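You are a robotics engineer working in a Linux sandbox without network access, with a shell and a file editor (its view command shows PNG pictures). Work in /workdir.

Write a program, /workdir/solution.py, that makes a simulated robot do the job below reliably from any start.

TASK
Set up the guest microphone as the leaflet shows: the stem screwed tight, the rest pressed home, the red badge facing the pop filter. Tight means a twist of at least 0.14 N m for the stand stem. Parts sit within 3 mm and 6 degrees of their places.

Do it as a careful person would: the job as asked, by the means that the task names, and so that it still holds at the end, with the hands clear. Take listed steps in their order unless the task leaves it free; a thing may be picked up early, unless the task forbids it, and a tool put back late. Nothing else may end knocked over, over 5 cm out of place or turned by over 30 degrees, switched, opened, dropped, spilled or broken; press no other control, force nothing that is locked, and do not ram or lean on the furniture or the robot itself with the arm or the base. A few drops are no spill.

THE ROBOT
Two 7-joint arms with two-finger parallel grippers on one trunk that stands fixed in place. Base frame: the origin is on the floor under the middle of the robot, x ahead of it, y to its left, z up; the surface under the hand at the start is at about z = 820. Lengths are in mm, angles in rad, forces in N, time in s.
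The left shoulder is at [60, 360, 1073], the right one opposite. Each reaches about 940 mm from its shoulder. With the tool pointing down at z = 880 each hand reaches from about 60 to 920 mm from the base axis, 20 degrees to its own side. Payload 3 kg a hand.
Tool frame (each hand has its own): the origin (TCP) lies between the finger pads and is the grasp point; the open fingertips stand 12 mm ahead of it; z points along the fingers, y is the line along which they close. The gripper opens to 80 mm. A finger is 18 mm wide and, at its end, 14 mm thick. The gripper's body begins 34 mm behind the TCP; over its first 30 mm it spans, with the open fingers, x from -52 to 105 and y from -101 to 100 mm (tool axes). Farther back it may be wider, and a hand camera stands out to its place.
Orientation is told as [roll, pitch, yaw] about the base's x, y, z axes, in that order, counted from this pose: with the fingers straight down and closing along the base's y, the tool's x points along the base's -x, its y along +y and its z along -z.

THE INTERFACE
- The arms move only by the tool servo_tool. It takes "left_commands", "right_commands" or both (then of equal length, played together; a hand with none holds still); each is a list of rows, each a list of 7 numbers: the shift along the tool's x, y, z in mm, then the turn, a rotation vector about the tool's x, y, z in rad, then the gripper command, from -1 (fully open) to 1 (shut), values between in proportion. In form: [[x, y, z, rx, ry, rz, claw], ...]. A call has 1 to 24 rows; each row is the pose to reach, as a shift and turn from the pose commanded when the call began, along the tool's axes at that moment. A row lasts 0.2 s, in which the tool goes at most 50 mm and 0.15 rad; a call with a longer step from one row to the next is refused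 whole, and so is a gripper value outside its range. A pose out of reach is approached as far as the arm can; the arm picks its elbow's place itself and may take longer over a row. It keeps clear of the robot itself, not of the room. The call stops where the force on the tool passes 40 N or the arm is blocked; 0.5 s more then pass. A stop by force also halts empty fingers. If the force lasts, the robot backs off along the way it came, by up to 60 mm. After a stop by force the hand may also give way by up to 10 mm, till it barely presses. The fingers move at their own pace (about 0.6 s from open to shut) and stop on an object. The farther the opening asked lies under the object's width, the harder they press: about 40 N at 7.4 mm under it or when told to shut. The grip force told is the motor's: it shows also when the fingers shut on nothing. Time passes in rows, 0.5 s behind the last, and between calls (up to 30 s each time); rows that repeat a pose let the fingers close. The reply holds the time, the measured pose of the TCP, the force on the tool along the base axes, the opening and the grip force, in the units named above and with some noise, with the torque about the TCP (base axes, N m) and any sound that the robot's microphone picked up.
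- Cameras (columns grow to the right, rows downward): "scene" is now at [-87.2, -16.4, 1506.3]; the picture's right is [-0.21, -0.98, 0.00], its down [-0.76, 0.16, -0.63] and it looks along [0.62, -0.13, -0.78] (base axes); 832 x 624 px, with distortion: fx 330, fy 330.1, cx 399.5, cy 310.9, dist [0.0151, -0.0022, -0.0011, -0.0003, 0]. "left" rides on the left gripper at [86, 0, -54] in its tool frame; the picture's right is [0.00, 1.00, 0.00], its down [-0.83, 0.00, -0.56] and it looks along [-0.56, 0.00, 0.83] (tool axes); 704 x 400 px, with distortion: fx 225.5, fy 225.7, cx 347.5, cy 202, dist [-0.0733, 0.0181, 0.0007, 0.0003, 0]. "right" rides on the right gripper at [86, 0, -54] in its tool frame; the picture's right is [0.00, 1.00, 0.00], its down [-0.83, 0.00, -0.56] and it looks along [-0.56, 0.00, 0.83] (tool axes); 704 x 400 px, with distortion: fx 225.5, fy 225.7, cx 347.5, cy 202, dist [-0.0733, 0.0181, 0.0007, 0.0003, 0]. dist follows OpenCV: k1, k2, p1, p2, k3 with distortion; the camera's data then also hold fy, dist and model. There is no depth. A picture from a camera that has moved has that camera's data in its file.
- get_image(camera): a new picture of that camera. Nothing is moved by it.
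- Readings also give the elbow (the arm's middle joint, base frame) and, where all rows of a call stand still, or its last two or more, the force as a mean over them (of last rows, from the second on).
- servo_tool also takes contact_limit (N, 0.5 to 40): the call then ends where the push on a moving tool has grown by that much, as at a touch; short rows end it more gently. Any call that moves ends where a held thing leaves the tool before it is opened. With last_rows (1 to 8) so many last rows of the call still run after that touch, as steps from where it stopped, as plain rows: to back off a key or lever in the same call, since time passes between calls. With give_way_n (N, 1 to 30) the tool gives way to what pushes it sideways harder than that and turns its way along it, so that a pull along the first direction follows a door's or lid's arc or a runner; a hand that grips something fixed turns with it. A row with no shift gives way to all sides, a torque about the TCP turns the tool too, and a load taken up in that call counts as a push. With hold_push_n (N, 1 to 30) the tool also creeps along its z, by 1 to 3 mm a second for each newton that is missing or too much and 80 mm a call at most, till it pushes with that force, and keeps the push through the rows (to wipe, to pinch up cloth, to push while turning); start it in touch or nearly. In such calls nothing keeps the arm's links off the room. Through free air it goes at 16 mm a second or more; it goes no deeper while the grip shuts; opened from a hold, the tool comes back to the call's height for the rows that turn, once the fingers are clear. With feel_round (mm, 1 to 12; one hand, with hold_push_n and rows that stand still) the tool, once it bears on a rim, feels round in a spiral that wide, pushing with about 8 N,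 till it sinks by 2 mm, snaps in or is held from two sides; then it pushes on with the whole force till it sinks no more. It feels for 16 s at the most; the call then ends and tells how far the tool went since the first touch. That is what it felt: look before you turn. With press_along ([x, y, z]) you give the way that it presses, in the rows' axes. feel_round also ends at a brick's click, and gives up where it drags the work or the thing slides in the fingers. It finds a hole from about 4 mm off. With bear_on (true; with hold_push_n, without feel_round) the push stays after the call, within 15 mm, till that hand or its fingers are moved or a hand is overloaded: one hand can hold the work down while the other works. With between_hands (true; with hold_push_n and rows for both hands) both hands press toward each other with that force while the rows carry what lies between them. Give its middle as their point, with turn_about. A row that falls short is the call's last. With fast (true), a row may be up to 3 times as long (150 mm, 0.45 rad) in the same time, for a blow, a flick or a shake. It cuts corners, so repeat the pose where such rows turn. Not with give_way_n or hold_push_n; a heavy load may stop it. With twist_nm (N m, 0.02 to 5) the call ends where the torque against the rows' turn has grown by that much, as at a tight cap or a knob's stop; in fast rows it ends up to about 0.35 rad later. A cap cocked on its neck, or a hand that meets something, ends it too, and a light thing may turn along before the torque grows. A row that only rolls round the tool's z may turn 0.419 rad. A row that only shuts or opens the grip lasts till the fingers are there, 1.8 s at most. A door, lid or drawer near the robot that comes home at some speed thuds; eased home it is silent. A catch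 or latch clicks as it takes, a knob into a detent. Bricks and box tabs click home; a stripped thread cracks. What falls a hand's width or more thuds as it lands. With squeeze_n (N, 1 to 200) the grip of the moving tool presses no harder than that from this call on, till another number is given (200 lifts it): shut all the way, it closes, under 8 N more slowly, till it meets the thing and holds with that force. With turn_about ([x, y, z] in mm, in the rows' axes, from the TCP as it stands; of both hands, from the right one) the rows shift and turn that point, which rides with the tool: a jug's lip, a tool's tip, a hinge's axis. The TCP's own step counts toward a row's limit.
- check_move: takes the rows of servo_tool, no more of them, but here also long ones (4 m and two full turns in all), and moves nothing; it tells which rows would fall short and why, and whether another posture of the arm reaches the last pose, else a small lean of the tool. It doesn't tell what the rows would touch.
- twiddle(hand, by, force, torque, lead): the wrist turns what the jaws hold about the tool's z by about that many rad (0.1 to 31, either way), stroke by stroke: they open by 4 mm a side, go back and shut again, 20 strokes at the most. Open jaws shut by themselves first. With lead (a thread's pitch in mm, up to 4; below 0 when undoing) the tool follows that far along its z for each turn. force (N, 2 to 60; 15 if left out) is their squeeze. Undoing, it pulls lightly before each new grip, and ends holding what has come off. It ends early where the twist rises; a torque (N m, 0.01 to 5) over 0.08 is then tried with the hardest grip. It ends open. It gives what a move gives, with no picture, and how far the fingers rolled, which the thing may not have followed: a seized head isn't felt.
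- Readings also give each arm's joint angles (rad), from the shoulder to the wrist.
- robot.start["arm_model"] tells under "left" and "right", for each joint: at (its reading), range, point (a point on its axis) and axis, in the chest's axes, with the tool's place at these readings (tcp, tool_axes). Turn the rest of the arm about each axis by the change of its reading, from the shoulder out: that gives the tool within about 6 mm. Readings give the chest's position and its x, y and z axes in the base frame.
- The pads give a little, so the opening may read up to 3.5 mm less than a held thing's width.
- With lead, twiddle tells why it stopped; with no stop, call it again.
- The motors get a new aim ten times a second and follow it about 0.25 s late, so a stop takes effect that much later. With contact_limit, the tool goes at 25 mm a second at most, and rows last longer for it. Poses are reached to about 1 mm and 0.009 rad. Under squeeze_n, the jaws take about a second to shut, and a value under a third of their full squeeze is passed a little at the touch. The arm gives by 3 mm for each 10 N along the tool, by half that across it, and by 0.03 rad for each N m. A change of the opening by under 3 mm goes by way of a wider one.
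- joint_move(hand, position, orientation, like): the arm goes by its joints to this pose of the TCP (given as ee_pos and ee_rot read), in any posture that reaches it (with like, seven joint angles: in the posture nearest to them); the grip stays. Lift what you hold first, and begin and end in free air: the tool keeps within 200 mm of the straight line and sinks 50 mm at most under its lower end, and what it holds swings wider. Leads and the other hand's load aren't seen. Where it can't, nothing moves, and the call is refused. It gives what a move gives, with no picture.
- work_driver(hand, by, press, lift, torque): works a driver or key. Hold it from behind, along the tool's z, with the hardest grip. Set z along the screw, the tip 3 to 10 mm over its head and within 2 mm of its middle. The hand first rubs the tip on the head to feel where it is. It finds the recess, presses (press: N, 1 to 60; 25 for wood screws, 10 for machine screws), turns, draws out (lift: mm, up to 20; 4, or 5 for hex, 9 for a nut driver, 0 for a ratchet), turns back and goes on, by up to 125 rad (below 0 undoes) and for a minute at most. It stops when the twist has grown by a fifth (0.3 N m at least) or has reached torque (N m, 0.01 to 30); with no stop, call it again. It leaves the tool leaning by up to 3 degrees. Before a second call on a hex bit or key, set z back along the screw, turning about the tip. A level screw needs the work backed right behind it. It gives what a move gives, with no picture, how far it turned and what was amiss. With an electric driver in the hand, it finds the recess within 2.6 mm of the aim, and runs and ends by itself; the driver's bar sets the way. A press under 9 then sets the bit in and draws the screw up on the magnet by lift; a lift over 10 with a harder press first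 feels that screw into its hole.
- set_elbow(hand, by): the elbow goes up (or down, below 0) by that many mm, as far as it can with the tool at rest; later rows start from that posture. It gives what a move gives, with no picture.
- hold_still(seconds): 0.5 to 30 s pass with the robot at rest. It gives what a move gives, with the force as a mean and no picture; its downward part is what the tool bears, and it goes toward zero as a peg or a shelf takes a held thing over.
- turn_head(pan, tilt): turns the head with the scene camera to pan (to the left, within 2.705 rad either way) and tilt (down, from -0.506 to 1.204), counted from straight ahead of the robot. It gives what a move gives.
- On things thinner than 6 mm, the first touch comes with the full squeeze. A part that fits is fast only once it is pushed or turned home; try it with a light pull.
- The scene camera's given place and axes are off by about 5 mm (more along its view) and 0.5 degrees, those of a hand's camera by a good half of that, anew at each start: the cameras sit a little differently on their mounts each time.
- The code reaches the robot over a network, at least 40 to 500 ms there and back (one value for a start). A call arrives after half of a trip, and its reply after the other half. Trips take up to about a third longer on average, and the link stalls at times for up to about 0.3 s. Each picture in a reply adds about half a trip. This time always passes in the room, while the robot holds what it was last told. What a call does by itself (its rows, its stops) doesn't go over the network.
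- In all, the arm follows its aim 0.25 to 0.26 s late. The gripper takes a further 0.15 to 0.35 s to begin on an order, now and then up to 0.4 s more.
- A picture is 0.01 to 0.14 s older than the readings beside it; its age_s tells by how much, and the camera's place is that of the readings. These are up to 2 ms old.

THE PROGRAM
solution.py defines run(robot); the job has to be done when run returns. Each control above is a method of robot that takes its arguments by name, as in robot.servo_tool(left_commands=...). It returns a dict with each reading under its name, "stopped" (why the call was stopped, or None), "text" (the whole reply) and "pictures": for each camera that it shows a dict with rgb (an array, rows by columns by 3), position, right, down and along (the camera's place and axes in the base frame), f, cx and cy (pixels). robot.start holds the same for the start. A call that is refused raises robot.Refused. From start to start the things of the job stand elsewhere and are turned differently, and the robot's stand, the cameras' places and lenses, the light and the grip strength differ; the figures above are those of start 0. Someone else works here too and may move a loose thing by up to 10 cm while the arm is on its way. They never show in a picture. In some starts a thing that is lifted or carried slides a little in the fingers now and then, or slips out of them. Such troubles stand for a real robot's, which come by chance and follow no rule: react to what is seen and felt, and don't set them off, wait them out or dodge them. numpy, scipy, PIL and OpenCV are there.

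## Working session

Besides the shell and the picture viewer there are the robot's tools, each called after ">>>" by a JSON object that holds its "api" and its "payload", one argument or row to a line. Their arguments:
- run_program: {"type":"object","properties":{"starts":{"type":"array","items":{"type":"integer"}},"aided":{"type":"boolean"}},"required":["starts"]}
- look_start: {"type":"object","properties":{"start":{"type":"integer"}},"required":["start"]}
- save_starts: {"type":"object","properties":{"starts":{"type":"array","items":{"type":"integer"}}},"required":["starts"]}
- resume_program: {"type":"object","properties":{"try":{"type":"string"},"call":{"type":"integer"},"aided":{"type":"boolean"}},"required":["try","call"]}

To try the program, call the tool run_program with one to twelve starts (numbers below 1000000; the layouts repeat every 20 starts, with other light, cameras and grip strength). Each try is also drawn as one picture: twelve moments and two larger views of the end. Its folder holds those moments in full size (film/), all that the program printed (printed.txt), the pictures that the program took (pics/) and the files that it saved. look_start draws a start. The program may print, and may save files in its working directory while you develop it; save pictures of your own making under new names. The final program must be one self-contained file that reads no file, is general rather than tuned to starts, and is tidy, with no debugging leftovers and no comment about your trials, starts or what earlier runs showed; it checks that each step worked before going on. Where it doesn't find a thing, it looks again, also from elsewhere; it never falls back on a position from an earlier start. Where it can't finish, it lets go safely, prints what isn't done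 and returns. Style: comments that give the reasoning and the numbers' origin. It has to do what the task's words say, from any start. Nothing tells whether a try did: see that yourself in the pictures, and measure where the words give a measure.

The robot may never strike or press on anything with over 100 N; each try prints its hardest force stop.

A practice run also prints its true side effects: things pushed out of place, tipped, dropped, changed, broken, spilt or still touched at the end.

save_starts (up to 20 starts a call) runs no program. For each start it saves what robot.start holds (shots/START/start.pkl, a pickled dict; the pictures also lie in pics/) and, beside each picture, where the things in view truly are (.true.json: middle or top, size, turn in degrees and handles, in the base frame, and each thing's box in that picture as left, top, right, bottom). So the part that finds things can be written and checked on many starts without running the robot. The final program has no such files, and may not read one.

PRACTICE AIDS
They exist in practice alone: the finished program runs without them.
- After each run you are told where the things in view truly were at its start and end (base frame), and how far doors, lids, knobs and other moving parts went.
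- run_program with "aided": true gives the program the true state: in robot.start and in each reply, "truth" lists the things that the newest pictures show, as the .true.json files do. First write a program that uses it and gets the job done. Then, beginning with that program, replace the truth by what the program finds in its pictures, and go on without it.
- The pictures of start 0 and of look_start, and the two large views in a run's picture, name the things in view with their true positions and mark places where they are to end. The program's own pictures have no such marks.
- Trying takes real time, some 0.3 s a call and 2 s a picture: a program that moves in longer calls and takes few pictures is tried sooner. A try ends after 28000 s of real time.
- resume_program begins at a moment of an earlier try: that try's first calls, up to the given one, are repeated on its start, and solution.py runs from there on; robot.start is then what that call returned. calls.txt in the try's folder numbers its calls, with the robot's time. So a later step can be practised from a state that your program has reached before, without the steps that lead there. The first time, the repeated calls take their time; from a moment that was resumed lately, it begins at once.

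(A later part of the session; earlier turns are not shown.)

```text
truly, at the end (base frame, mm): guest microphone middle [470.0, -65.0, 988.0], turned -90.0 degrees; stand stem middle [470.0, -65.0, 882.0], turned 125.0 degrees; shock mount middle [470.0, -65.0, 929.0], turned -80.0 degrees; foam hood middle [470.0, -65.0, 1034.0], turned 47.0 degrees; pop filter middle [471.0, 168.0, 827.0], turned -80.0 degrees; teaspoon middle [420.0, 320.0, 827.0], turned -5.0 degrees; spray bottle trigger middle [222.0, -545.0, 1045.0], turned to -0.0 degrees (shut 0.0, open 20.0); microphone foot middle [470.0, -65.0, 845.0], turned -90.0 degrees; water jug middle [630.0, 330.0, 925.0], turned -90.0 degrees; mug middle [430.0, 420.0, 867.0], turned 180.0 degrees; spray bottle middle [185.0, -545.0, 955.0], turned 180.0 degrees; mug middle [315.0, -560.0, 867.0], turned 110.0 degrees; leaflet middle [701.0, -45.0, 953.0], turned -90.0 degrees; cards drawer middle [463.0, -36.0, 691.0], slid to 0.0 (shut 0.0, open 300.0); script sheet middle [455.0, -620.0, 820.0], its own corners [[369.0, -715.0, 820.0], [515.0, -733.0, 821.0], [541.0, -525.0, 820.0], [394.0, -507.0, 820.0]], 100% lying open; on air switch middle [808.0, -415.0, 1120.0], turned to -0.0 degrees (shut 0.0, open 24.0)
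truly, parts that move: spray bottle trigger turns from 0 (shut) to 20 (open) degrees: -0 at the start, -0 to -0 on the way, -0 at the end; kettle switch turns from 0 (shut) to 14 (open) degrees: 0 at the start, 0 to 0 on the way, 0 at the end; kettle lid turns from 0 (shut) to 82 (open) degrees: -0 at the start, -0 to -0 on the way, -0 at the end; cards drawer slides from 0 (shut) to 300 (open) mm: 0 at the start, 0 to 0 on the way, 0 at the end; on air switch turns from 0 (shut) to 24 (open) degrees: -0 at the start, -0 to -0 on the way, -0 at the end; cleaning drawer slides from 0 (shut) to 300 (open) mm: 0 at the start, 0 to 0 on the way, 0 at the end; stationery drawer slides from 0 (shut) to 300 (open) mm: 0 at the start, 0 to 0 on the way, 0 at the end
LIDE filter after 0.8 s p [419.1 159.2 861.5] rel [56.4  0.1  8.5] -> [53.6  0.7 29.6] w 12.4 14.1 g 0.0 filter [472.0, 168.0, 832.0] yaw -80.0 tilt 93 z [819.0, 845.0] None
SLIDE filter after 2.0 s p [419.8 160.1 868.3] rel [53.6  0.7 29.6] -> [51.7  1.3 41.5] w 14.1 0.0 g 30.5 filter [471.0, 168.0, 827.0] yaw -80.0 tilt 90 z [820.0, 834.0] stopped in row 1 (left hand): the held thing left the tool; the commanded pose is now the measured one
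EVENT left t=280.2 [419.8 160.1 868.3] rpy [  -0.2    0.2 -170. ] w 0.0 g 30.5 F [0.2 0.8 0.9] Tz -0.01 | stopped in row 1 (left hand): the held thing left the tool; the commanded pose is now the measured one
LOST filter left t=280.2 [419.8 160.1 868.3] rpy [  -0.2    0.2 -170. ] w 0.0 g 30.5 F [0.2 0.8 0.9] Tz -0.01 | stopped in row 1 (left hand): the held thing left the tool; the commanded pose is now the measured one
filter [471.0, 168.0, 827.0] yaw -80.0 tilt 90 z [820.0, 834.0]
filter [471.0, 168.0, 827.0] yaw -80.0 tilt 90 z [820.0, 834.0]
............................................................................................................................................................................................................................................................................................................................................................................................................................................................................................................................................................................................................................................................................................................................................................................................................................................................................................................................................................................................................................................................................................................................................................................................................................................................................................................................................................................................................................................................................................................................................................

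start 111: the program ran to its end; ended at 311 s after 169 calls; force stops 0; side effects: none; picture: runs/021_start111/film.png
truly, at the start (base frame, mm): guest microphone middle [491.0, 76.0, 884.0], turned -47.0 degrees; stand stem middle [414.0, 47.0, 855.0], turned 156.0 degrees; shock mount middle [601.0, 61.0, 845.0], turned -90.0 degrees; foam hood middle [503.0, -249.0, 851.0], turned 41.0 degrees; pop filter middle [495.0, 192.0, 827.0], turned -89.0 degrees; teaspoon middle [470.0, 320.0, 827.0], turned -5.0 degrees; succulent middle [760.0, -130.0, 1374.0], turned -90.0 degrees; mug middle [480.0, 420.0, 867.0], turned 180.0 degrees; water jug middle [680.0, 330.0, 925.0], turned -90.0 degrees; leaflet middle [749.0, -65.0, 953.0], turned -90.0 degrees; tumbler middle [750.0, 200.0, 1368.0], turned -90.0 degrees; microphone foot middle [520.0, -65.0, 845.0], turned -90.0 degrees; tumbler middle [750.0, 100.0, 1368.0], turned -90.0 degrees; spray bottle trigger middle [272.0, -545.0, 1045.0], turned to -0.0 degrees (shut 0.0, open 20.0); script sheet middle [505.0, -620.0, 820.0], its own corners [[419.0, -715.0, 820.0], [565.0, -733.0, 821.0], [591.0, -525.0, 820.0], [444.0, -507.0, 820.0]], 100% lying open; mug middle [365.0, -560.0, 867.0], turned 110.0 degrees
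truly, at the end (base frame, mm): guest microphone middle [521.0, -66.0, 988.0], turned -90.0 degrees; stand stem middle [520.0, -65.0, 882.0], turned 85.0 degrees; shock mount middle [520.0, -65.0, 929.0], turned -84.0 degrees; foam hood middle [521.0, -66.0, 1034.0], turned 43.0 degrees; pop filter middle [464.0, -65.0, 954.0], turned -91.0 degrees; microphone foot middle [520.0, -65.0, 845.0], turned -90.0 degrees; spray bottle trigger middle [272.0, -545.0, 1045.0], turned to -0.0 degrees (shut 0.0, open 20.0); cards drawer middle [513.0, -36.0, 691.0], slid to 0.0 (shut 0.0, open 300.0); spray bottle middle [235.0, -545.0, 955.0], turned 180.0 degrees; leaflet middle [749.0, -65.0, 953.0], turned -90.0 degrees; mug middle [365.0, -560.0, 867.0], turned 110.0 degrees; teaspoon middle [470.0, 320.0, 827.0], turned -5.0 degrees; tumbler middle [230.0, -635.0, 866.0], turned -90.0 degrees; script sheet middle [505.0, -620.0, 820.0], its own corners [[419.0, -715.0, 820.0], [565.0, -733.0, 821.0], [591.0, -525.0, 820.0], [444.0, -507.0, 820.0]], 100% lying open; coaster middle [355.0, -675.0, 823.0], turned -73.0 degrees; cleaning drawer middle [513.0, -36.0, 536.0], slid to 0.0 (shut 0.0, open 300.0)
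truly, parts that move: spray bottle trigger turns from 0 (shut) to 20 (open) degrees: -0 at the start, -0 to -0 on the way, -0 at the end; kettle switch turns from 0 (shut) to 14 (open) degrees: 0 at the start, 0 to 0 on the way, 0 at the end; kettle lid turns from 0 (shut) to 82 (open) degrees: -0 at the start, -0 to -0 on the way, -0 at the end; cards drawer slides from 0 (shut) to 300 (open) mm: 0 at the start, 0 to 0 on the way, 0 at the end; on air switch turns from 0 (shut) to 24 (open) degrees: -0 at the start, -0 to -0 on the way, -0 at the end; cleaning drawer slides from 0 (shut) to 300 (open) mm: 0 at the start, 0 to 0 on the way, 0 at the end; stationery drawer slides from 0 (shut) to 300 (open) mm: 0 at the start, 0 to 0 on the way, 0 at the end
he commanded pose now lies on the row's line, as far along as the tool got
   touch filter [465.0, -65.0, 974.0] yaw -90.0 tilt 0 z [870.0, 1078.0] rel [ 7.4 -0.1 56.8] w 12.5
push left t=301.5 [457.6 -65.2 917.1] rpy [-159.3   89.4   20.9] w 12.5 g 40.8 F [-2.2  2.7  9.2] Tz -0.01 | 
   pushed filter [465.0, -65.0, 974.0] yaw -90.0 tilt 1 z [870.0, 1078.0] rel [ 7.4  0.2 56.9] w 12.5
feel left t=306.3 [455.4 -64.8 897.5] rpy [ 86.4  89.3 -94.3] w 12.5 g 41.3 F [ 0.  -0.8  0.5] Tz 0.01 | the left tool went since the first touch: [-1.9, 0.4, -19.8] heard: snap stopped in row 3 (left hand): it sank and bears again, or is held from two sides; the commanded pose is now the measured one
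   felt filter [464.0, -65.0, 954.0] yaw -91.0 tilt 0 z [850.0, 1058.0] rel [ 8.6 -0.2 56.5] w 12.5
   released filter [464.0, -65.0, 954.0] yaw -91.0 tilt 0 z [850.0, 1058.0] rel [53.2  0.  50. ] w 50.3
   above filter [464.0, -65.0, 954.0] yaw -91.0 tilt 0 z [850.0, 1058.0] rel [ 54.2  -0.8 -10.7] w 50.3
............................................................................................................................................................................................................................................................................................................................................................................................................................................................................................................................................................................................................................................................................................................................................................................................................................................................................................................................................................................................................................................................................................................................................................................................................................................................................................................................................................................................................................................................................................................................................................

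start 112: the program ran to its end; ended at 306 s after 164 calls; force stops 0; side effects: none; picture: runs/021_start112/film.png
truly, at the start (base frame, mm): guest microphone middle [458.0, 19.0, 884.0], turned -66.0 degrees; stand stem middle [412.0, -81.0, 855.0], turned 173.0 degrees; shock mount middle [538.0, 6.0, 845.0], turned -82.0 degrees; foam hood middle [432.0, -309.0, 851.0], turned 171.0 degrees; pop filter middle [523.0, 120.0, 827.0], turned -92.0 degrees; teaspoon middle [470.0, 270.0, 827.0], turned -5.0 degrees; water jug middle [680.0, 280.0, 925.0], turned -90.0 degrees; mug middle [480.0, 370.0, 867.0], turned 180.0 degrees; microphone foot middle [520.0, -115.0, 845.0], turned -90.0 degrees; leaflet middle [722.0, -157.0, 953.0], turned -89.0 degrees; spray bottle trigger middle [272.0, -595.0, 1045.0], turned to -0.0 degrees (shut 0.0, open 20.0); succulent middle [760.0, -180.0, 1374.0], turned -90.0 degrees; tumbler middle [750.0, 150.0, 1368.0], turned -90.0 degrees; tumbler middle [750.0, 50.0, 1368.0], turned -90.0 degrees; mug middle [365.0, -610.0, 867.0], turned 110.0 degrees; cards drawer middle [513.0, -86.0, 691.0], slid to 0.0 (shut 0.0, open 300.0)
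truly, at the end (base frame, mm): guest microphone middle [520.0, -114.0, 988.0], turned -91.0 degrees; stand stem middle [520.0, -115.0, 882.0], turned 96.0 degrees; shock mount middle [520.0, -115.0, 929.0], turned 113.0 degrees; foam hood middle [520.0, -114.0, 1034.0], turned 174.0 degrees; pop filter middle [464.0, -115.0, 954.0], turned -90.0 degrees; microphone foot middle [520.0, -115.0, 845.0], turned -90.0 degrees; spray bottle trigger middle [272.0, -595.0, 1045.0], turned to -0.0 degrees (shut 0.0, open 20.0); cards drawer middle [513.0, -86.0, 691.0], slid to 0.0 (shut 0.0, open 300.0); leaflet middle [722.0, -157.0, 953.0], turned -89.0 degrees; spray bottle middle [235.0, -595.0, 955.0], turned 180.0 degrees; mug middle [365.0, -610.0, 867.0], turned 110.0 degrees; teaspoon middle [470.0, 270.0, 827.0], turned -5.0 degrees; cleaning drawer middle [513.0, -86.0, 536.0], slid to 0.0 (shut 0.0, open 300.0); tumbler middle [230.0, -685.0, 866.0], turned -90.0 degrees; script sheet middle [505.0, -670.0, 820.0], its own corners [[419.0, -765.0, 820.0], [565.0, -783.0, 821.0], [591.0, -575.0, 820.0], [444.0, -557.0, 820.0]], 100% lying open
truly, parts that move: spray bottle trigger turns from 0 (shut) to 20 (open) degrees: -0 at the start, -0 to -0 on the way, -0 at the end; cards drawer slides from 0 (shut) to 300 (open) mm: 0 at the start, 0 to 0 on the way, 0 at the end; kettle switch turns from 0 (shut) to 14 (open) degrees: 0 at the start, 0 to 0 on the way, 0 at the end; kettle lid turns from 0 (shut) to 82 (open) degrees: -0 at the start, -0 to -0 on the way, -0 at the end; on air switch turns from 0 (shut) to 24 (open) degrees: -0 at the start, -0 to -0 on the way, -0 at the end; cleaning drawer slides from 0 (shut) to 300 (open) mm: 0 at the start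, 0 to 0 on the way, 0 at the end; stationery drawer slides from 0 (shut) to 300 (open) mm: 0 at the start, 0 to 0 on the way, 0 at the end
-3. ] Tz -0.02 | heard: snap stopped in row 16 (left hand): the force on the tool changed by as much as was asked; the commanded pose now lies on the row's line, as far along as the tool got
touch left t=298.1 [ 456.  -114.7  897.3] rpy [-178.1   89.6    2.1] w 12.6 g 42.2 F [ 3.9 -1.6 -3. ] Tz -0.02 | heard: snap stopped in row 16 (left hand): the force on the tool changed by as much as was asked; the commanded pose now lies on the row's line, as far along as the tool got
   touch filter [464.0, -115.0, 954.0] yaw -90.0 tilt 0 z [850.0, 1058.0] rel [ 8.  -0.3 56.7] w 12.6
push left t=301.2 [ 455.9 -114.7  897.2] rpy [166.7  89.6 -13.2] w 12.6 g 41.9 F [ 1.4 -1.4  9.2] Tz 0.04 | 
   pushed filter [464.0, -115.0, 954.0] yaw -90.0 tilt 0 z [850.0, 1058.0] rel [ 8.1 -0.3 56.8] w 12.6
   released filter [464.0, -115.0, 954.0] yaw -90.0 tilt 0 z [850.0, 1058.0] rel [53.7 -1.7 52.5] w 49.4
   above filter [464.0, -115.0, 954.0] yaw -90.0 tilt 0 z [850.0, 1058.0] rel [55.  -1.9 -6. ] w 49.4
.............................................................................................................................................................................................................................................................................................................................................................................................................................................................................................................................................................................................................................................................................................................................................................................................................................................................................................................................................................................................................................................................................................................................................................................................................................................................................................................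...............................................................................................................................................................................................................................................

start 113: the program ran to its end; ended at 343 s after 171 calls; force stops 0; side effects: none; picture: runs/021_start113/film.png
truly, at the start (base frame, mm): guest microphone middle [675.0, -293.0, 884.0], turned -105.0 degrees; stand stem middle [617.0, -180.0, 855.0], turned 144.0 degrees; shock mount middle [652.0, 77.0, 845.0], turned 94.0 degrees; foam hood middle [696.0, -211.0, 851.0], turned -99.0 degrees; pop filter middle [616.0, 178.0, 827.0], turned -90.0 degrees; teaspoon middle [570.0, 320.0, 827.0], turned -5.0 degrees; microphone foot middle [620.0, -65.0, 845.0], turned -90.0 degrees; spray bottle trigger middle [372.0, -545.0, 1045.0], turned to -0.0 degrees (shut 0.0, open 20.0); succulent middle [860.0, -130.0, 1374.0], turned -90.0 degrees; leaflet middle [849.0, -73.0, 953.0], turned -88.0 degrees; water jug middle [780.0, 330.0, 925.0], turned -90.0 degrees; tumbler middle [850.0, 100.0, 1368.0], turned -90.0 degrees; mug middle [580.0, 420.0, 867.0], turned 180.0 degrees; tumbler middle [850.0, 200.0, 1368.0], turned -90.0 degrees; mug middle [465.0, -560.0, 867.0], turned 110.0 degrees; spray bottle middle [335.0, -545.0, 955.0], turned -180.0 degrees
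truly, at the end (base frame, mm): guest microphone middle [620.0, -65.0, 988.0], turned -90.0 degrees; stand stem middle [620.0, -65.0, 882.0], turned 166.0 degrees; shock mount middle [620.0, -65.0, 929.0], turned 106.0 degrees; foam hood middle [620.0, -65.0, 1034.0], turned -163.0 degrees; pop filter middle [564.0, -65.0, 954.0], turned -81.0 degrees; microphone foot middle [620.0, -65.0, 845.0], turned -90.0 degrees; spray bottle trigger middle [372.0, -545.0, 1045.0], turned to -0.0 degrees (shut 0.0, open 20.0); spray bottle middle [335.0, -545.0, 955.0], turned -180.0 degrees; cards drawer middle [613.0, -36.0, 691.0], slid to 0.0 (shut 0.0, open 300.0); leaflet middle [849.0, -73.0, 953.0], turned -88.0 degrees; mug middle [465.0, -560.0, 867.0], turned 110.0 degrees; tumbler middle [330.0, -635.0, 866.0], turned -90.0 degrees; teaspoon middle [570.0, 320.0, 827.0], turned -5.0 degrees; coaster middle [455.0, -675.0, 823.0], turned -73.0 degrees; cleaning drawer middle [613.0, -36.0, 536.0], slid to 0.0 (shut 0.0, open 300.0)
truly, parts that move: spray bottle trigger turns from 0 (shut) to 20 (open) degrees: -0 at the start, -0 to -0 on the way, -0 at the end; cards drawer slides from 0 (shut) to 300 (open) mm: 0 at the start, 0 to 0 on the way, 0 at the end; on air switch turns from 0 (shut) to 24 (open) degrees: -0 at the start, -0 to -0 on the way, -0 at the end; cleaning drawer slides from 0 (shut) to 300 (open) mm: 0 at the start, 0 to 0 on the way, 0 at the end
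g 26.1 F [-0.2  0.4 -0.7] Tz -0.04 | stopped in row 4 (left hand): the force on the tool changed by as much as was asked; the commanded pose now lies on the row's line, as far along as the tool got
touch left t=333.8 [555.6 -65.2 922.4] rpy [-144.6   89.7   35.7] w 12.8 g 26.1 F [-0.2  0.4 -0.7] Tz -0.04 | stopped in row 4 (left hand): the force on the tool changed by as much as was asked; the commanded pose now lies on the row's line, as far along as the tool got
   touch filter [564.0, -65.0, 973.0] yaw -81.0 tilt 0 z [869.0, 1077.0] rel [ 8.4  0.2 50.6] w 12.8
push left t=337.1 [555.2 -65.4 903.3] rpy [-179.2   89.5    1.2] w 12.8 g 26.4 F [-6.1  3.8  9.7] Tz 0.0 | heard: snap
   pushed filter [564.0, -65.0, 954.0] yaw -81.0 tilt 0 z [850.0, 1058.0] rel [ 8.8  0.4 50.7] w 12.8
   released filter [564.0, -65.0, 954.0] yaw -81.0 tilt 0 z [850.0, 1058.0] rel [52.5 -0.3 46.7] w 49.9
   above filter [564.0, -65.0, 954.0] yaw -81.0 tilt 0 z [850.0, 1058.0] rel [ 52.7   0.2 -13.7] w 49.9
.........................................................................................................................................................................................................................................................................................................................................................................................................................................................................................................................................................................................................................................................................................................................................................................................................................................................................................................................................................................................................................................................................................................................................................................................................................................................................................................................................................................................................................................................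...................................................................................................

start 115: the program ran to its end; ended at 304 s after 169 calls; force stops 0; side effects: none; picture: runs/021_start115/film.png
truly, at the start (base frame, mm): guest microphone middle [381.0, -197.0, 884.0], turned 99.0 degrees; stand stem middle [316.0, 70.0, 855.0], turned -66.0 degrees; shock mount middle [405.0, 60.0, 845.0], turned -80.0 degrees; foam hood middle [483.0, -279.0, 851.0], turned -123.0 degrees; pop filter middle [426.0, 169.0, 827.0], turned -94.0 degrees; tumbler middle [650.0, 100.0, 1368.0], turned -90.0 degrees; tumbler middle [650.0, 200.0, 1368.0], turned -90.0 degrees; microphone foot middle [420.0, -65.0, 845.0], turned -90.0 degrees; leaflet middle [649.0, -65.0, 953.0], turned -90.0 degrees; succulent middle [660.0, -130.0, 1374.0], turned -90.0 degrees; water jug middle [580.0, 330.0, 925.0], turned -90.0 degrees; mug middle [680.0, 370.0, 1369.0], turned 140.0 degrees; teaspoon middle [370.0, 320.0, 827.0], turned -5.0 degrees; mug middle [380.0, 420.0, 867.0], turned 180.0 degrees
truly, at the end (base frame, mm): guest microphone middle [420.0, -65.0, 988.0], turned -90.0 degrees; stand stem middle [420.0, -65.0, 882.0], turned -136.0 degrees; shock mount middle [420.0, -65.0, 929.0], turned -40.0 degrees; foam hood middle [420.0, -65.0, 1034.0], turned -123.0 degrees; pop filter middle [364.0, -65.0, 954.0], turned -91.0 degrees; microphone foot middle [420.0, -65.0, 845.0], turned -90.0 degrees; spray bottle trigger middle [172.0, -545.0, 1045.0], turned to -0.0 degrees (shut 0.0, open 20.0); cards drawer middle [413.0, -36.0, 691.0], slid to 0.0 (shut 0.0, open 300.0); leaflet middle [649.0, -65.0, 953.0], turned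 -90.0 degrees; mug middle [265.0, -560.0, 867.0], turned 110.0 degrees; spray bottle middle [135.0, -545.0, 955.0], turned -180.0 degrees; on air switch middle [758.0, -415.0, 1120.0], turned to -0.0 degrees (shut 0.0, open 24.0); script sheet middle [405.0, -620.0, 820.0], its own corners [[319.0, -715.0, 820.0], [466.0, -733.0, 821.0], [491.0, -525.0, 820.0], [344.0, -507.0, 820.0]], 100% lying open; teaspoon middle [370.0, 320.0, 827.0], turned -5.0 degrees; succulent middle [660.0, -130.0, 1374.0], turned -90.0 degrees; cleaning drawer middle [413.0, -36.0, 536.0], slid to 0.0 (shut 0.0, open 300.0)
truly, parts that move: kettle lid turns from 0 (shut) to 82 (open) degrees: -0 at the start, -0 to -0 on the way, -0 at the end; kettle switch turns from 0 (shut) to 14 (open) degrees: 0 at the start, 0 to 0 on the way, 0 at the end; spray bottle trigger turns from 0 (shut) to 20 (open) degrees: -0 at the start, -0 to -0 on the way, -0 at the end; on air switch turns from 0 (shut) to 24 (open) degrees: -0 at the start, -0 to -0 on the way, -0 at the end; cards drawer slides from 0 (shut) to 300 (open) mm: 0 at the start, 0 to 0 on the way, 0 at the end; cleaning drawer slides from 0 (shut) to 300 (open) mm: 0 at the start, 0 to 0 on the way, 0 at the end
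d; the commanded pose now lies on the row's line, as far along as the tool got
   touch filter [365.0, -65.0, 974.0] yaw -90.0 tilt 0 z [870.0, 1078.0] rel [ 7.5 -0.2 56. ] w 12.5
push left t=293.9 [357.5 -65.1 917.9] rpy [160.9  89.4 -19.1] w 12.5 g 38.0 F [-1.3  2.1  8.7] Tz 0.02 | 
   pushed filter [365.0, -65.0, 974.0] yaw -90.0 tilt 1 z [870.0, 1078.0] rel [ 7.5  0.1 56.1] w 12.5
feel left t=300.2 [355.9 -65.1 898.3] rpy [ 83.4  89.7 -97. ] w 12.5 g 37.9 F [ 0.5  0.7 -1. ] Tz 0.08 | the left tool went since the first touch: [-1.7, 0.0, -19.7] heard: snap stopped in row 3 (left hand): it sank and bears again, or is held from two sides; the commanded pose is now the measured one
   felt filter [364.0, -65.0, 954.0] yaw -91.0 tilt 0 z [850.0, 1058.0] rel [ 8.1  0.1 55.7] w 12.5
   released filter [364.0, -65.0, 954.0] yaw -91.0 tilt 0 z [850.0, 1058.0] rel [52.3 -1.  46.5] w 49.6
   above filter [364.0, -65.0, 954.0] yaw -91.0 tilt 0 z [850.0, 1058.0] rel [ 51.6   0.4 -14.2] w 49.6
.........................................................................................................................................................................................................................................................................................................................................................................................................................................................................................................................................................................................................................................................................................................................................................................................................................................................................................................................................................................................................................................................................................................................................................................................................................................................................................................................................................................................................................................................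...................................................................................................

start 117: the program ran to its end; ended at 306 s after 213 calls; force stops 1, the hardest at 40 N; side effects: gm stem on the floor; picture: runs/021_start117/film.png
truly, at the start (base frame, mm): guest microphone middle [530.0, -186.0, 884.0], turned -75.0 degrees; stand stem middle [687.0, -173.0, 855.0], turned 126.0 degrees; shock mount middle [636.0, 56.0, 845.0], turned -82.0 degrees; foam hood middle [665.0, -246.0, 851.0], turned 22.0 degrees; pop filter middle [622.0, 174.0, 827.0], turned -93.0 degrees; spray bottle trigger middle [372.0, -545.0, 1045.0], turned to -0.0 degrees (shut 0.0, open 20.0); mug middle [465.0, -560.0, 867.0], turned 110.0 degrees; spray bottle middle [335.0, -545.0, 955.0], turned 180.0 degrees; microphone foot middle [620.0, -65.0, 845.0], turned -90.0 degrees; teaspoon middle [570.0, 320.0, 827.0], turned -5.0 degrees; script sheet middle [605.0, -620.0, 820.0], its own corners [[519.0, -715.0, 820.0], [665.0, -733.0, 821.0], [691.0, -525.0, 820.0], [544.0, -507.0, 820.0]], 100% lying open; water jug middle [780.0, 330.0, 925.0], turned -90.0 degrees; mug middle [580.0, 420.0, 867.0], turned 180.0 degrees; on air switch middle [958.0, -415.0, 1120.0], turned to -0.0 degrees (shut 0.0, open 24.0); tumbler middle [850.0, 100.0, 1368.0], turned -90.0 degrees; coaster middle [455.0, -675.0, 823.0], turned -73.0 degrees
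truly, at the end (base frame, mm): guest microphone middle [687.0, -5.0, 847.0], turned -54.0 degrees; shock mount middle [610.0, -100.0, 860.0], turned -49.0 degrees; foam hood middle [553.0, 50.0, 854.0], turned 62.0 degrees; pop filter middle [554.0, -68.0, 954.0], turned -89.0 degrees; microphone foot middle [610.0, -65.0, 845.0], turned -88.0 degrees; spray bottle trigger middle [372.0, -545.0, 1045.0], turned to -0.0 degrees (shut 0.0, open 20.0); spray bottle middle [335.0, -545.0, 955.0], turned 180.0 degrees; cards drawer middle [613.0, -36.0, 691.0], slid to 0.0 (shut 0.0, open 300.0); leaflet middle [849.0, -65.0, 953.0], turned -90.0 degrees; mug middle [465.0, -560.0, 867.0], turned 110.0 degrees; tumbler middle [330.0, -635.0, 866.0], turned -90.0 degrees; teaspoon middle [570.0, 320.0, 827.0], turned -5.0 degrees; coaster middle [455.0, -675.0, 823.0], turned -73.0 degrees; cleaning drawer middle [613.0, -36.0, 536.0], slid to 0.0 (shut 0.0, open 300.0)
truly, parts that move: spray bottle trigger turns from 0 (shut) to 20 (open) degrees: -0 at the start, -0 to -0 on the way, -0 at the end; on air switch turns from 0 (shut) to 24 (open) degrees: -0 at the start, -0 to -0 on the way, -0 at the end; cards drawer slides from 0 (shut) to 300 (open) mm: 0 at the start, 0 to 0 on the way, 0 at the end; cleaning drawer slides from 0 (shut) to 300 (open) mm: 0 at the start, 0 to 0 on the way, 0 at the end; stationery drawer slides from 0 (shut) to 300 (open) mm: 0 at the start, 0 to 0 on the way, 0 at the end
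 got
   touch filter [554.0, -65.0, 974.0] yaw -89.0 tilt 0 z [870.0, 1078.0] rel [ 8.7  0.3 54.7] w 12.3
push left t=293.8 [545.3 -65.6 919.2] rpy [108.7  89.9 -71.1] w 12.3 g 44.3 F [-1.8  1.6  9.5] Tz 0.01 | stops so far: 1, the hardest at 40 N
   pushed filter [554.0, -65.0, 974.0] yaw -89.0 tilt 0 z [870.0, 1078.0] rel [ 8.7  0.6 54.8] w 12.3
feel left t=300.2 [545.  -67.8 899.4] rpy [135.5  89.4 -44.3] w 12.3 g 43.8 F [-0.7 -0.3  0.7] Tz 0.08 | the left tool went since the first touch: [-0.3, -2.4, -19.9] heard: snap stops so far: 1, the hardest at 40 N stopped in row 3 (left hand): it sank and bears again, or is held from two sides; the commanded pose is now the measured one
   felt filter [554.0, -68.0, 954.0] yaw -89.0 tilt 0 z [850.0, 1058.0] rel [ 9.  -0.2 54.6] w 12.3
   released filter [554.0, -68.0, 954.0] yaw -89.0 tilt 0 z [850.0, 1058.0] rel [53.9 -0.1 46.8] w 50.1
   above filter [554.0, -68.0, 954.0] yaw -89.0 tilt 0 z [850.0, 1058.0] rel [ 54.    2.2 -13.3] w 50.1
.........................................................................................................................................................................................................................................................................................................................................................................................................................................................................................................................................................................................................................................................................................................................................................................................................................................................................................................................................................................................................................................................................................................................................................................................................................................................................................................................................................................................................................................................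...................................................................................................
```

```bash
cd /workdir; for d in runs/021_*; do echo "== $d"; grep -h -E "^(MOVED|LOST|SLIDE|PUT|LIES)" $d/printed.txt | cut -c1-200 | head -9; done; echo; grep -n -E "stem" runs/021_start117/printed.txt | cut -c1-170 | head -20; grep -E "twiddle" runs/021_start117/printed.txt | cut -c1-260
```

```text
== runs/021_start100
SLIDE filter after 0.8 s p [406.   79.5 859.9] rel [55.9  0.3  7.7] -> [53.7  0.6 28.4] w 12.1 3.4 g 0.0 filter [460.0, 79.0, 832.0] yaw -90.0 tilt 93 z [820.0, 844.0] None
LOST filter left t=275.5 [406.   79.5 859.9] rpy [ -0.2   0.5 180. ] w 3.4 g 0.0 F [ 0.  -0.4 -0.3] Tz -0.01 | 
LIES filter [460.0, 79.0, 827.0] yaw -90.0 tilt 90 z [820.0, 834.0]
SLIDE filter after 2.6 s p [404.2  80.6 990.6] rel [56.3 -0.4  8.1] -> [-13.5 -18.1 160.6] w 12.6 0.0 g 31.7 filter [391.0, 99.0, 830.0] yaw -98.0 tilt 90 z [822.0, 838.0] None
LOST filter left t=297.8 [404.2  80.6 990.6] rpy [ -0.1   0.1 180. ] w 0.0 g 31.7 F [-0.3 -0.2 -0.9] Tz -0.02 | heard: thud
LIES filter [391.0, 99.0, 827.0] yaw -98.0 tilt 90 z [820.0, 834.0]
SLIDE filter after 3.0 s p [334.4 106.7 990.2] rel [55.5  0.8  8.8] -> [ 48.9  -6.2 163.3] w 12.7 0.1 g 32.0 filter [384.0, 106.0, 827.0] yaw -103.0 tilt 90 z [820.0, 834.0] stopped in row 4 (left han
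LOST filter left t=319.9 [334.4 106.7 990.2] rpy [  0.    0.1 172. ] w 0.1 g 32.0 F [ 0.6 -0.9  0.4] Tz 0.0 | stopped in row 4 (left hand): the held thing left the tool; the commanded pose is now the 
LIES filter [384.0, 106.0, 827.0] yaw -103.0 tilt 90 z [820.0, 834.0]
== runs/021_start101
SLIDE mic after 0.9 s p [ 392.3 -262.9  944.9] rel [ 0.3 -0.2 35.3] -> [ 0.5  0.8 60.9] w 35.7 37.1 g 0.1 mic [392.0, -262.0, 884.0] yaw -102.0 tilt 0 z [820.0, 948.0] None
SLIDE mic after 2.8 s p [ 391.8 -262.   959.4] rel [ 0.5  0.8 60.9] -> [ 0.6 -1.1 75.4] w 37.1 36.6 g 0.0 mic [391.0, -263.0, 884.0] yaw -103.0 tilt 0 z [820.0, 948.0] None
SLIDE mic after 4.0 s p [ 392.8 -263.4  961.9] rel [ 0.6 -1.1 75.4] -> [ 1.7 -2.  77.9] w 36.6 0.0 g 23.8 mic [391.0, -265.0, 884.0] yaw -103.0 tilt 2 z [820.0, 949.0] stopped in row 2 (right hand): t
LOST mic right t=223.8 [ 392.8 -263.4  961.9] rpy [  0.1  -0.2 -10.2] w 0.0 g 23.8 F [-0.1 -0.3  0.2] Tz -0.03 | stopped in row 2 (right hand): the force on the tool changed by as much as was asked; t
== runs/021_start102
== runs/021_start104
== runs/021_start105
SLIDE mount after 6.6 s p [520.  -46.3 999.3] rel [ 0.6 -0.3 12.9] -> [ 1.2 -0.1 19.3] w 55.5 55.4 g 35.2 mount [519.0, -47.0, 980.0] yaw 100.0 tilt 0 z [954.0, 1005.0] None
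SLIDE filter after 2.3 s p [466.4 167.  990.8] rel [55.7 -0.2  8.4] -> [55.8 -0.1 12.5] w 12.5 12.5 g 36.2 filter [522.0, 171.0, 978.0] yaw -86.0 tilt 93 z [962.0, 995.0] None
== runs/021_start108
MOVED before near [397. 190.] filter [398.0, 126.0, 827.0] yaw -82.0 tilt 90 z [820.0, 834.0]
== runs/021_start110
SLIDE filter after 0.8 s p [419.1 159.2 861.5] rel [56.4  0.1  8.5] -> [53.6  0.7 29.6] w 12.4 14.1 g 0.0 filter [472.0, 168.0, 832.0] yaw -80.0 tilt 93 z [819.0, 845.0] None
SLIDE filter after 2.0 s p [419.8 160.1 868.3] rel [53.6  0.7 29.6] -> [51.7  1.3 41.5] w 14.1 0.0 g 30.5 filter [471.0, 168.0, 827.0] yaw -80.0 tilt 90 z [820.0, 834.0] stopped in row 1 (left hand): 
LOST filter left t=280.2 [419.8 160.1 868.3] rpy [  -0.2    0.2 -170. ] w 0.0 g 30.5 F [0.2 0.8 0.9] Tz -0.01 | stopped in row 1 (left hand): the held thing left the tool; the commanded pose is now th
== runs/021_start111
== runs/021_start112
== runs/021_start113
SLIDE mount after 3.8 s p [652.7  77.3 998.3] rel [-0.2 -0.4 12.8] -> [-0.3 -0.3 17.3] w 57.1 55.7 g 22.3 mount [653.0, 77.0, 981.0] yaw 103.0 tilt 0 z [956.0, 1006.0] None
SLIDE mount after 7.7 s p [620.  -64.5 961.6] rel [-0.3 -0.3 17.3] -> [ 0.  -0.5 20.6] w 55.7 55.5 g 21.4 mount [620.0, -65.0, 941.0] yaw 106.0 tilt 1 z [915.0, 966.0] None
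MOVED before near [ 696. -211.] hood [635.0, -191.0, 851.0] yaw -100.0 tilt 0 z [820.0, 882.0]
SLIDE filter after 9.7 s p [507.8 -64.5 928. ] rel [56.6  0.5  7.5] -> [51.   0.3  8.4] w 12.8 12.8 g 26.1 filter [516.0, -65.0, 979.0] yaw -81.0 tilt 0 z [875.0, 1083.0] None
== runs/021_start115
== runs/021_start117
SLIDE stem after 1.1 s p [ 688.8 -174.   885.7] rel [-0.5 -0.3  5.8] -> [ 0.1  2.1 28.7] w 23.8 16.7 g 15.4 stem [688.0, -172.0, 857.0] yaw 124.0 tilt 6 z [820.0, 894.0] None
PUT BACK stem [686.0, -170.0, 855.0] yaw 124.0 tilt 0 z [820.0, 891.0]
SLIDE mic after 3.7 s p [ 529.3 -186.8 1063.6] rel [-0.9 -0.1 35.5] -> [ -7.3  -0.8 179.6] w 35.6 0.0 g 33.2 mic [537.0, -184.0, 884.0] yaw -78.0 tilt 0 z [820.0, 948.0] stopped in row 4 (right hand):
LOST mic right t=167.8 [ 529.3 -186.8 1063.6] rpy [ 0.4 -0.3 16.6] w 0.0 g 33.2 F [ 0.4 -0.5 -0.1] Tz 0.04 | stops so far: 1, the hardest at 40 N stopped in row 4 (right hand): the held thing left the
LIES mic [537.0, -184.0, 884.0] yaw -78.0 tilt 0 z [820.0, 948.0]

1:  yaw stem 0.32 clear 6
2:gripped stem right t=47.2 [ 687.4 -173.9  861.8] rpy [ 0.1 -0.1 18.6] w 23.8 g 43.7 F [0.2 0.4 0.5] Tz 0.04 | 
3:SLIDE stem after 1.1 s p [ 688.8 -174.   885.7] rel [-0.5 -0.3  5.8] -> [ 0.1  2.1 28.7] w 23.8 16.7 g 15.4 stem [688.0, -172.0, 857.0] yaw 124.0 tilt 6 z [820.0, 894.0
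5:PUT BACK stem [686.0, -170.0, 855.0] yaw 124.0 tilt 0 z [820.0, 891.0]
6:  yaw stem 0.33 clear 7
7:gripped stem right t=69.7 [ 686.6 -169.7  861.4] rpy [-0.2 -0.2 19.1] w 23.7 g 44.2 F [-0.4  1.  -0.5] Tz -0.03 | 
8:   lifted stem [684.0, -170.0, 879.0] yaw 124.0 tilt 0 z [844.0, 915.0] rel [-1.   0.1 -5.4] w 23.7
9:  yaw stem -0.38 clear 23
10:   high stem [620.0, -64.0, 995.0] yaw 83.0 tilt 0 z [959.0, 1030.0] rel [-1.5  0.1 -5.6] w 23.7
11:   over stem [619.0, -65.0, 896.0] yaw 83.0 tilt 0 z [860.0, 931.0] rel [-0.5 -0.2 -5.4] w 23.7
12:   over2 stem [619.0, -64.0, 896.0] yaw 83.0 tilt 0 z [861.0, 932.0] rel [-1.4  0.9 -5.7] w 23.7
15:   touch stem [620.0, -64.0, 892.0] yaw 83.0 tilt 0 z [857.0, 928.0] rel [-0.8  0.7 -6.1] w 23.7
19:   released stem [640.0, 50.0, 13.0] yaw 67.0 tilt 90 z [-5.0, 30.0] rel [  19.4  114.9 -881.5] w 49.8
21:   above stem [640.0, 50.0, 13.0] yaw 67.0 tilt 90 z [-5.0, 30.0] rel [  16.6  115.7 -837.9] w 53.7
twiddle 31 right t=104.1 [620.6 -64.9 894.5] rpy [ 0.   0.  98.3] w 0.0 g 25.8 F [ 0.2 -0.2  0.5] Tz -0.02 | heard: thud fingers rolled: 1.047 strokes: 1 stopped: the grip shut on nothing
twiddle 31 right t=106.4 [620.7 -64.9 894.5] rpy [ 0.   0.  98.3] w 0.0 g 25.5 F [1.2 0.1 0.5] Tz 0.0 | fingers rolled: 0.0 strokes: 0 stopped: the jaws are shut, and hold nothing
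twiddle 31 right t=108.8 [620.6 -64.9 894.5] rpy [ 0.   0.  98.3] w 0.0 g 25.4 F [-0.3 -0.5 -0.6] Tz 0.03 | fingers rolled: 0.0 strokes: 0 stopped: the jaws are shut, and hold nothing
```

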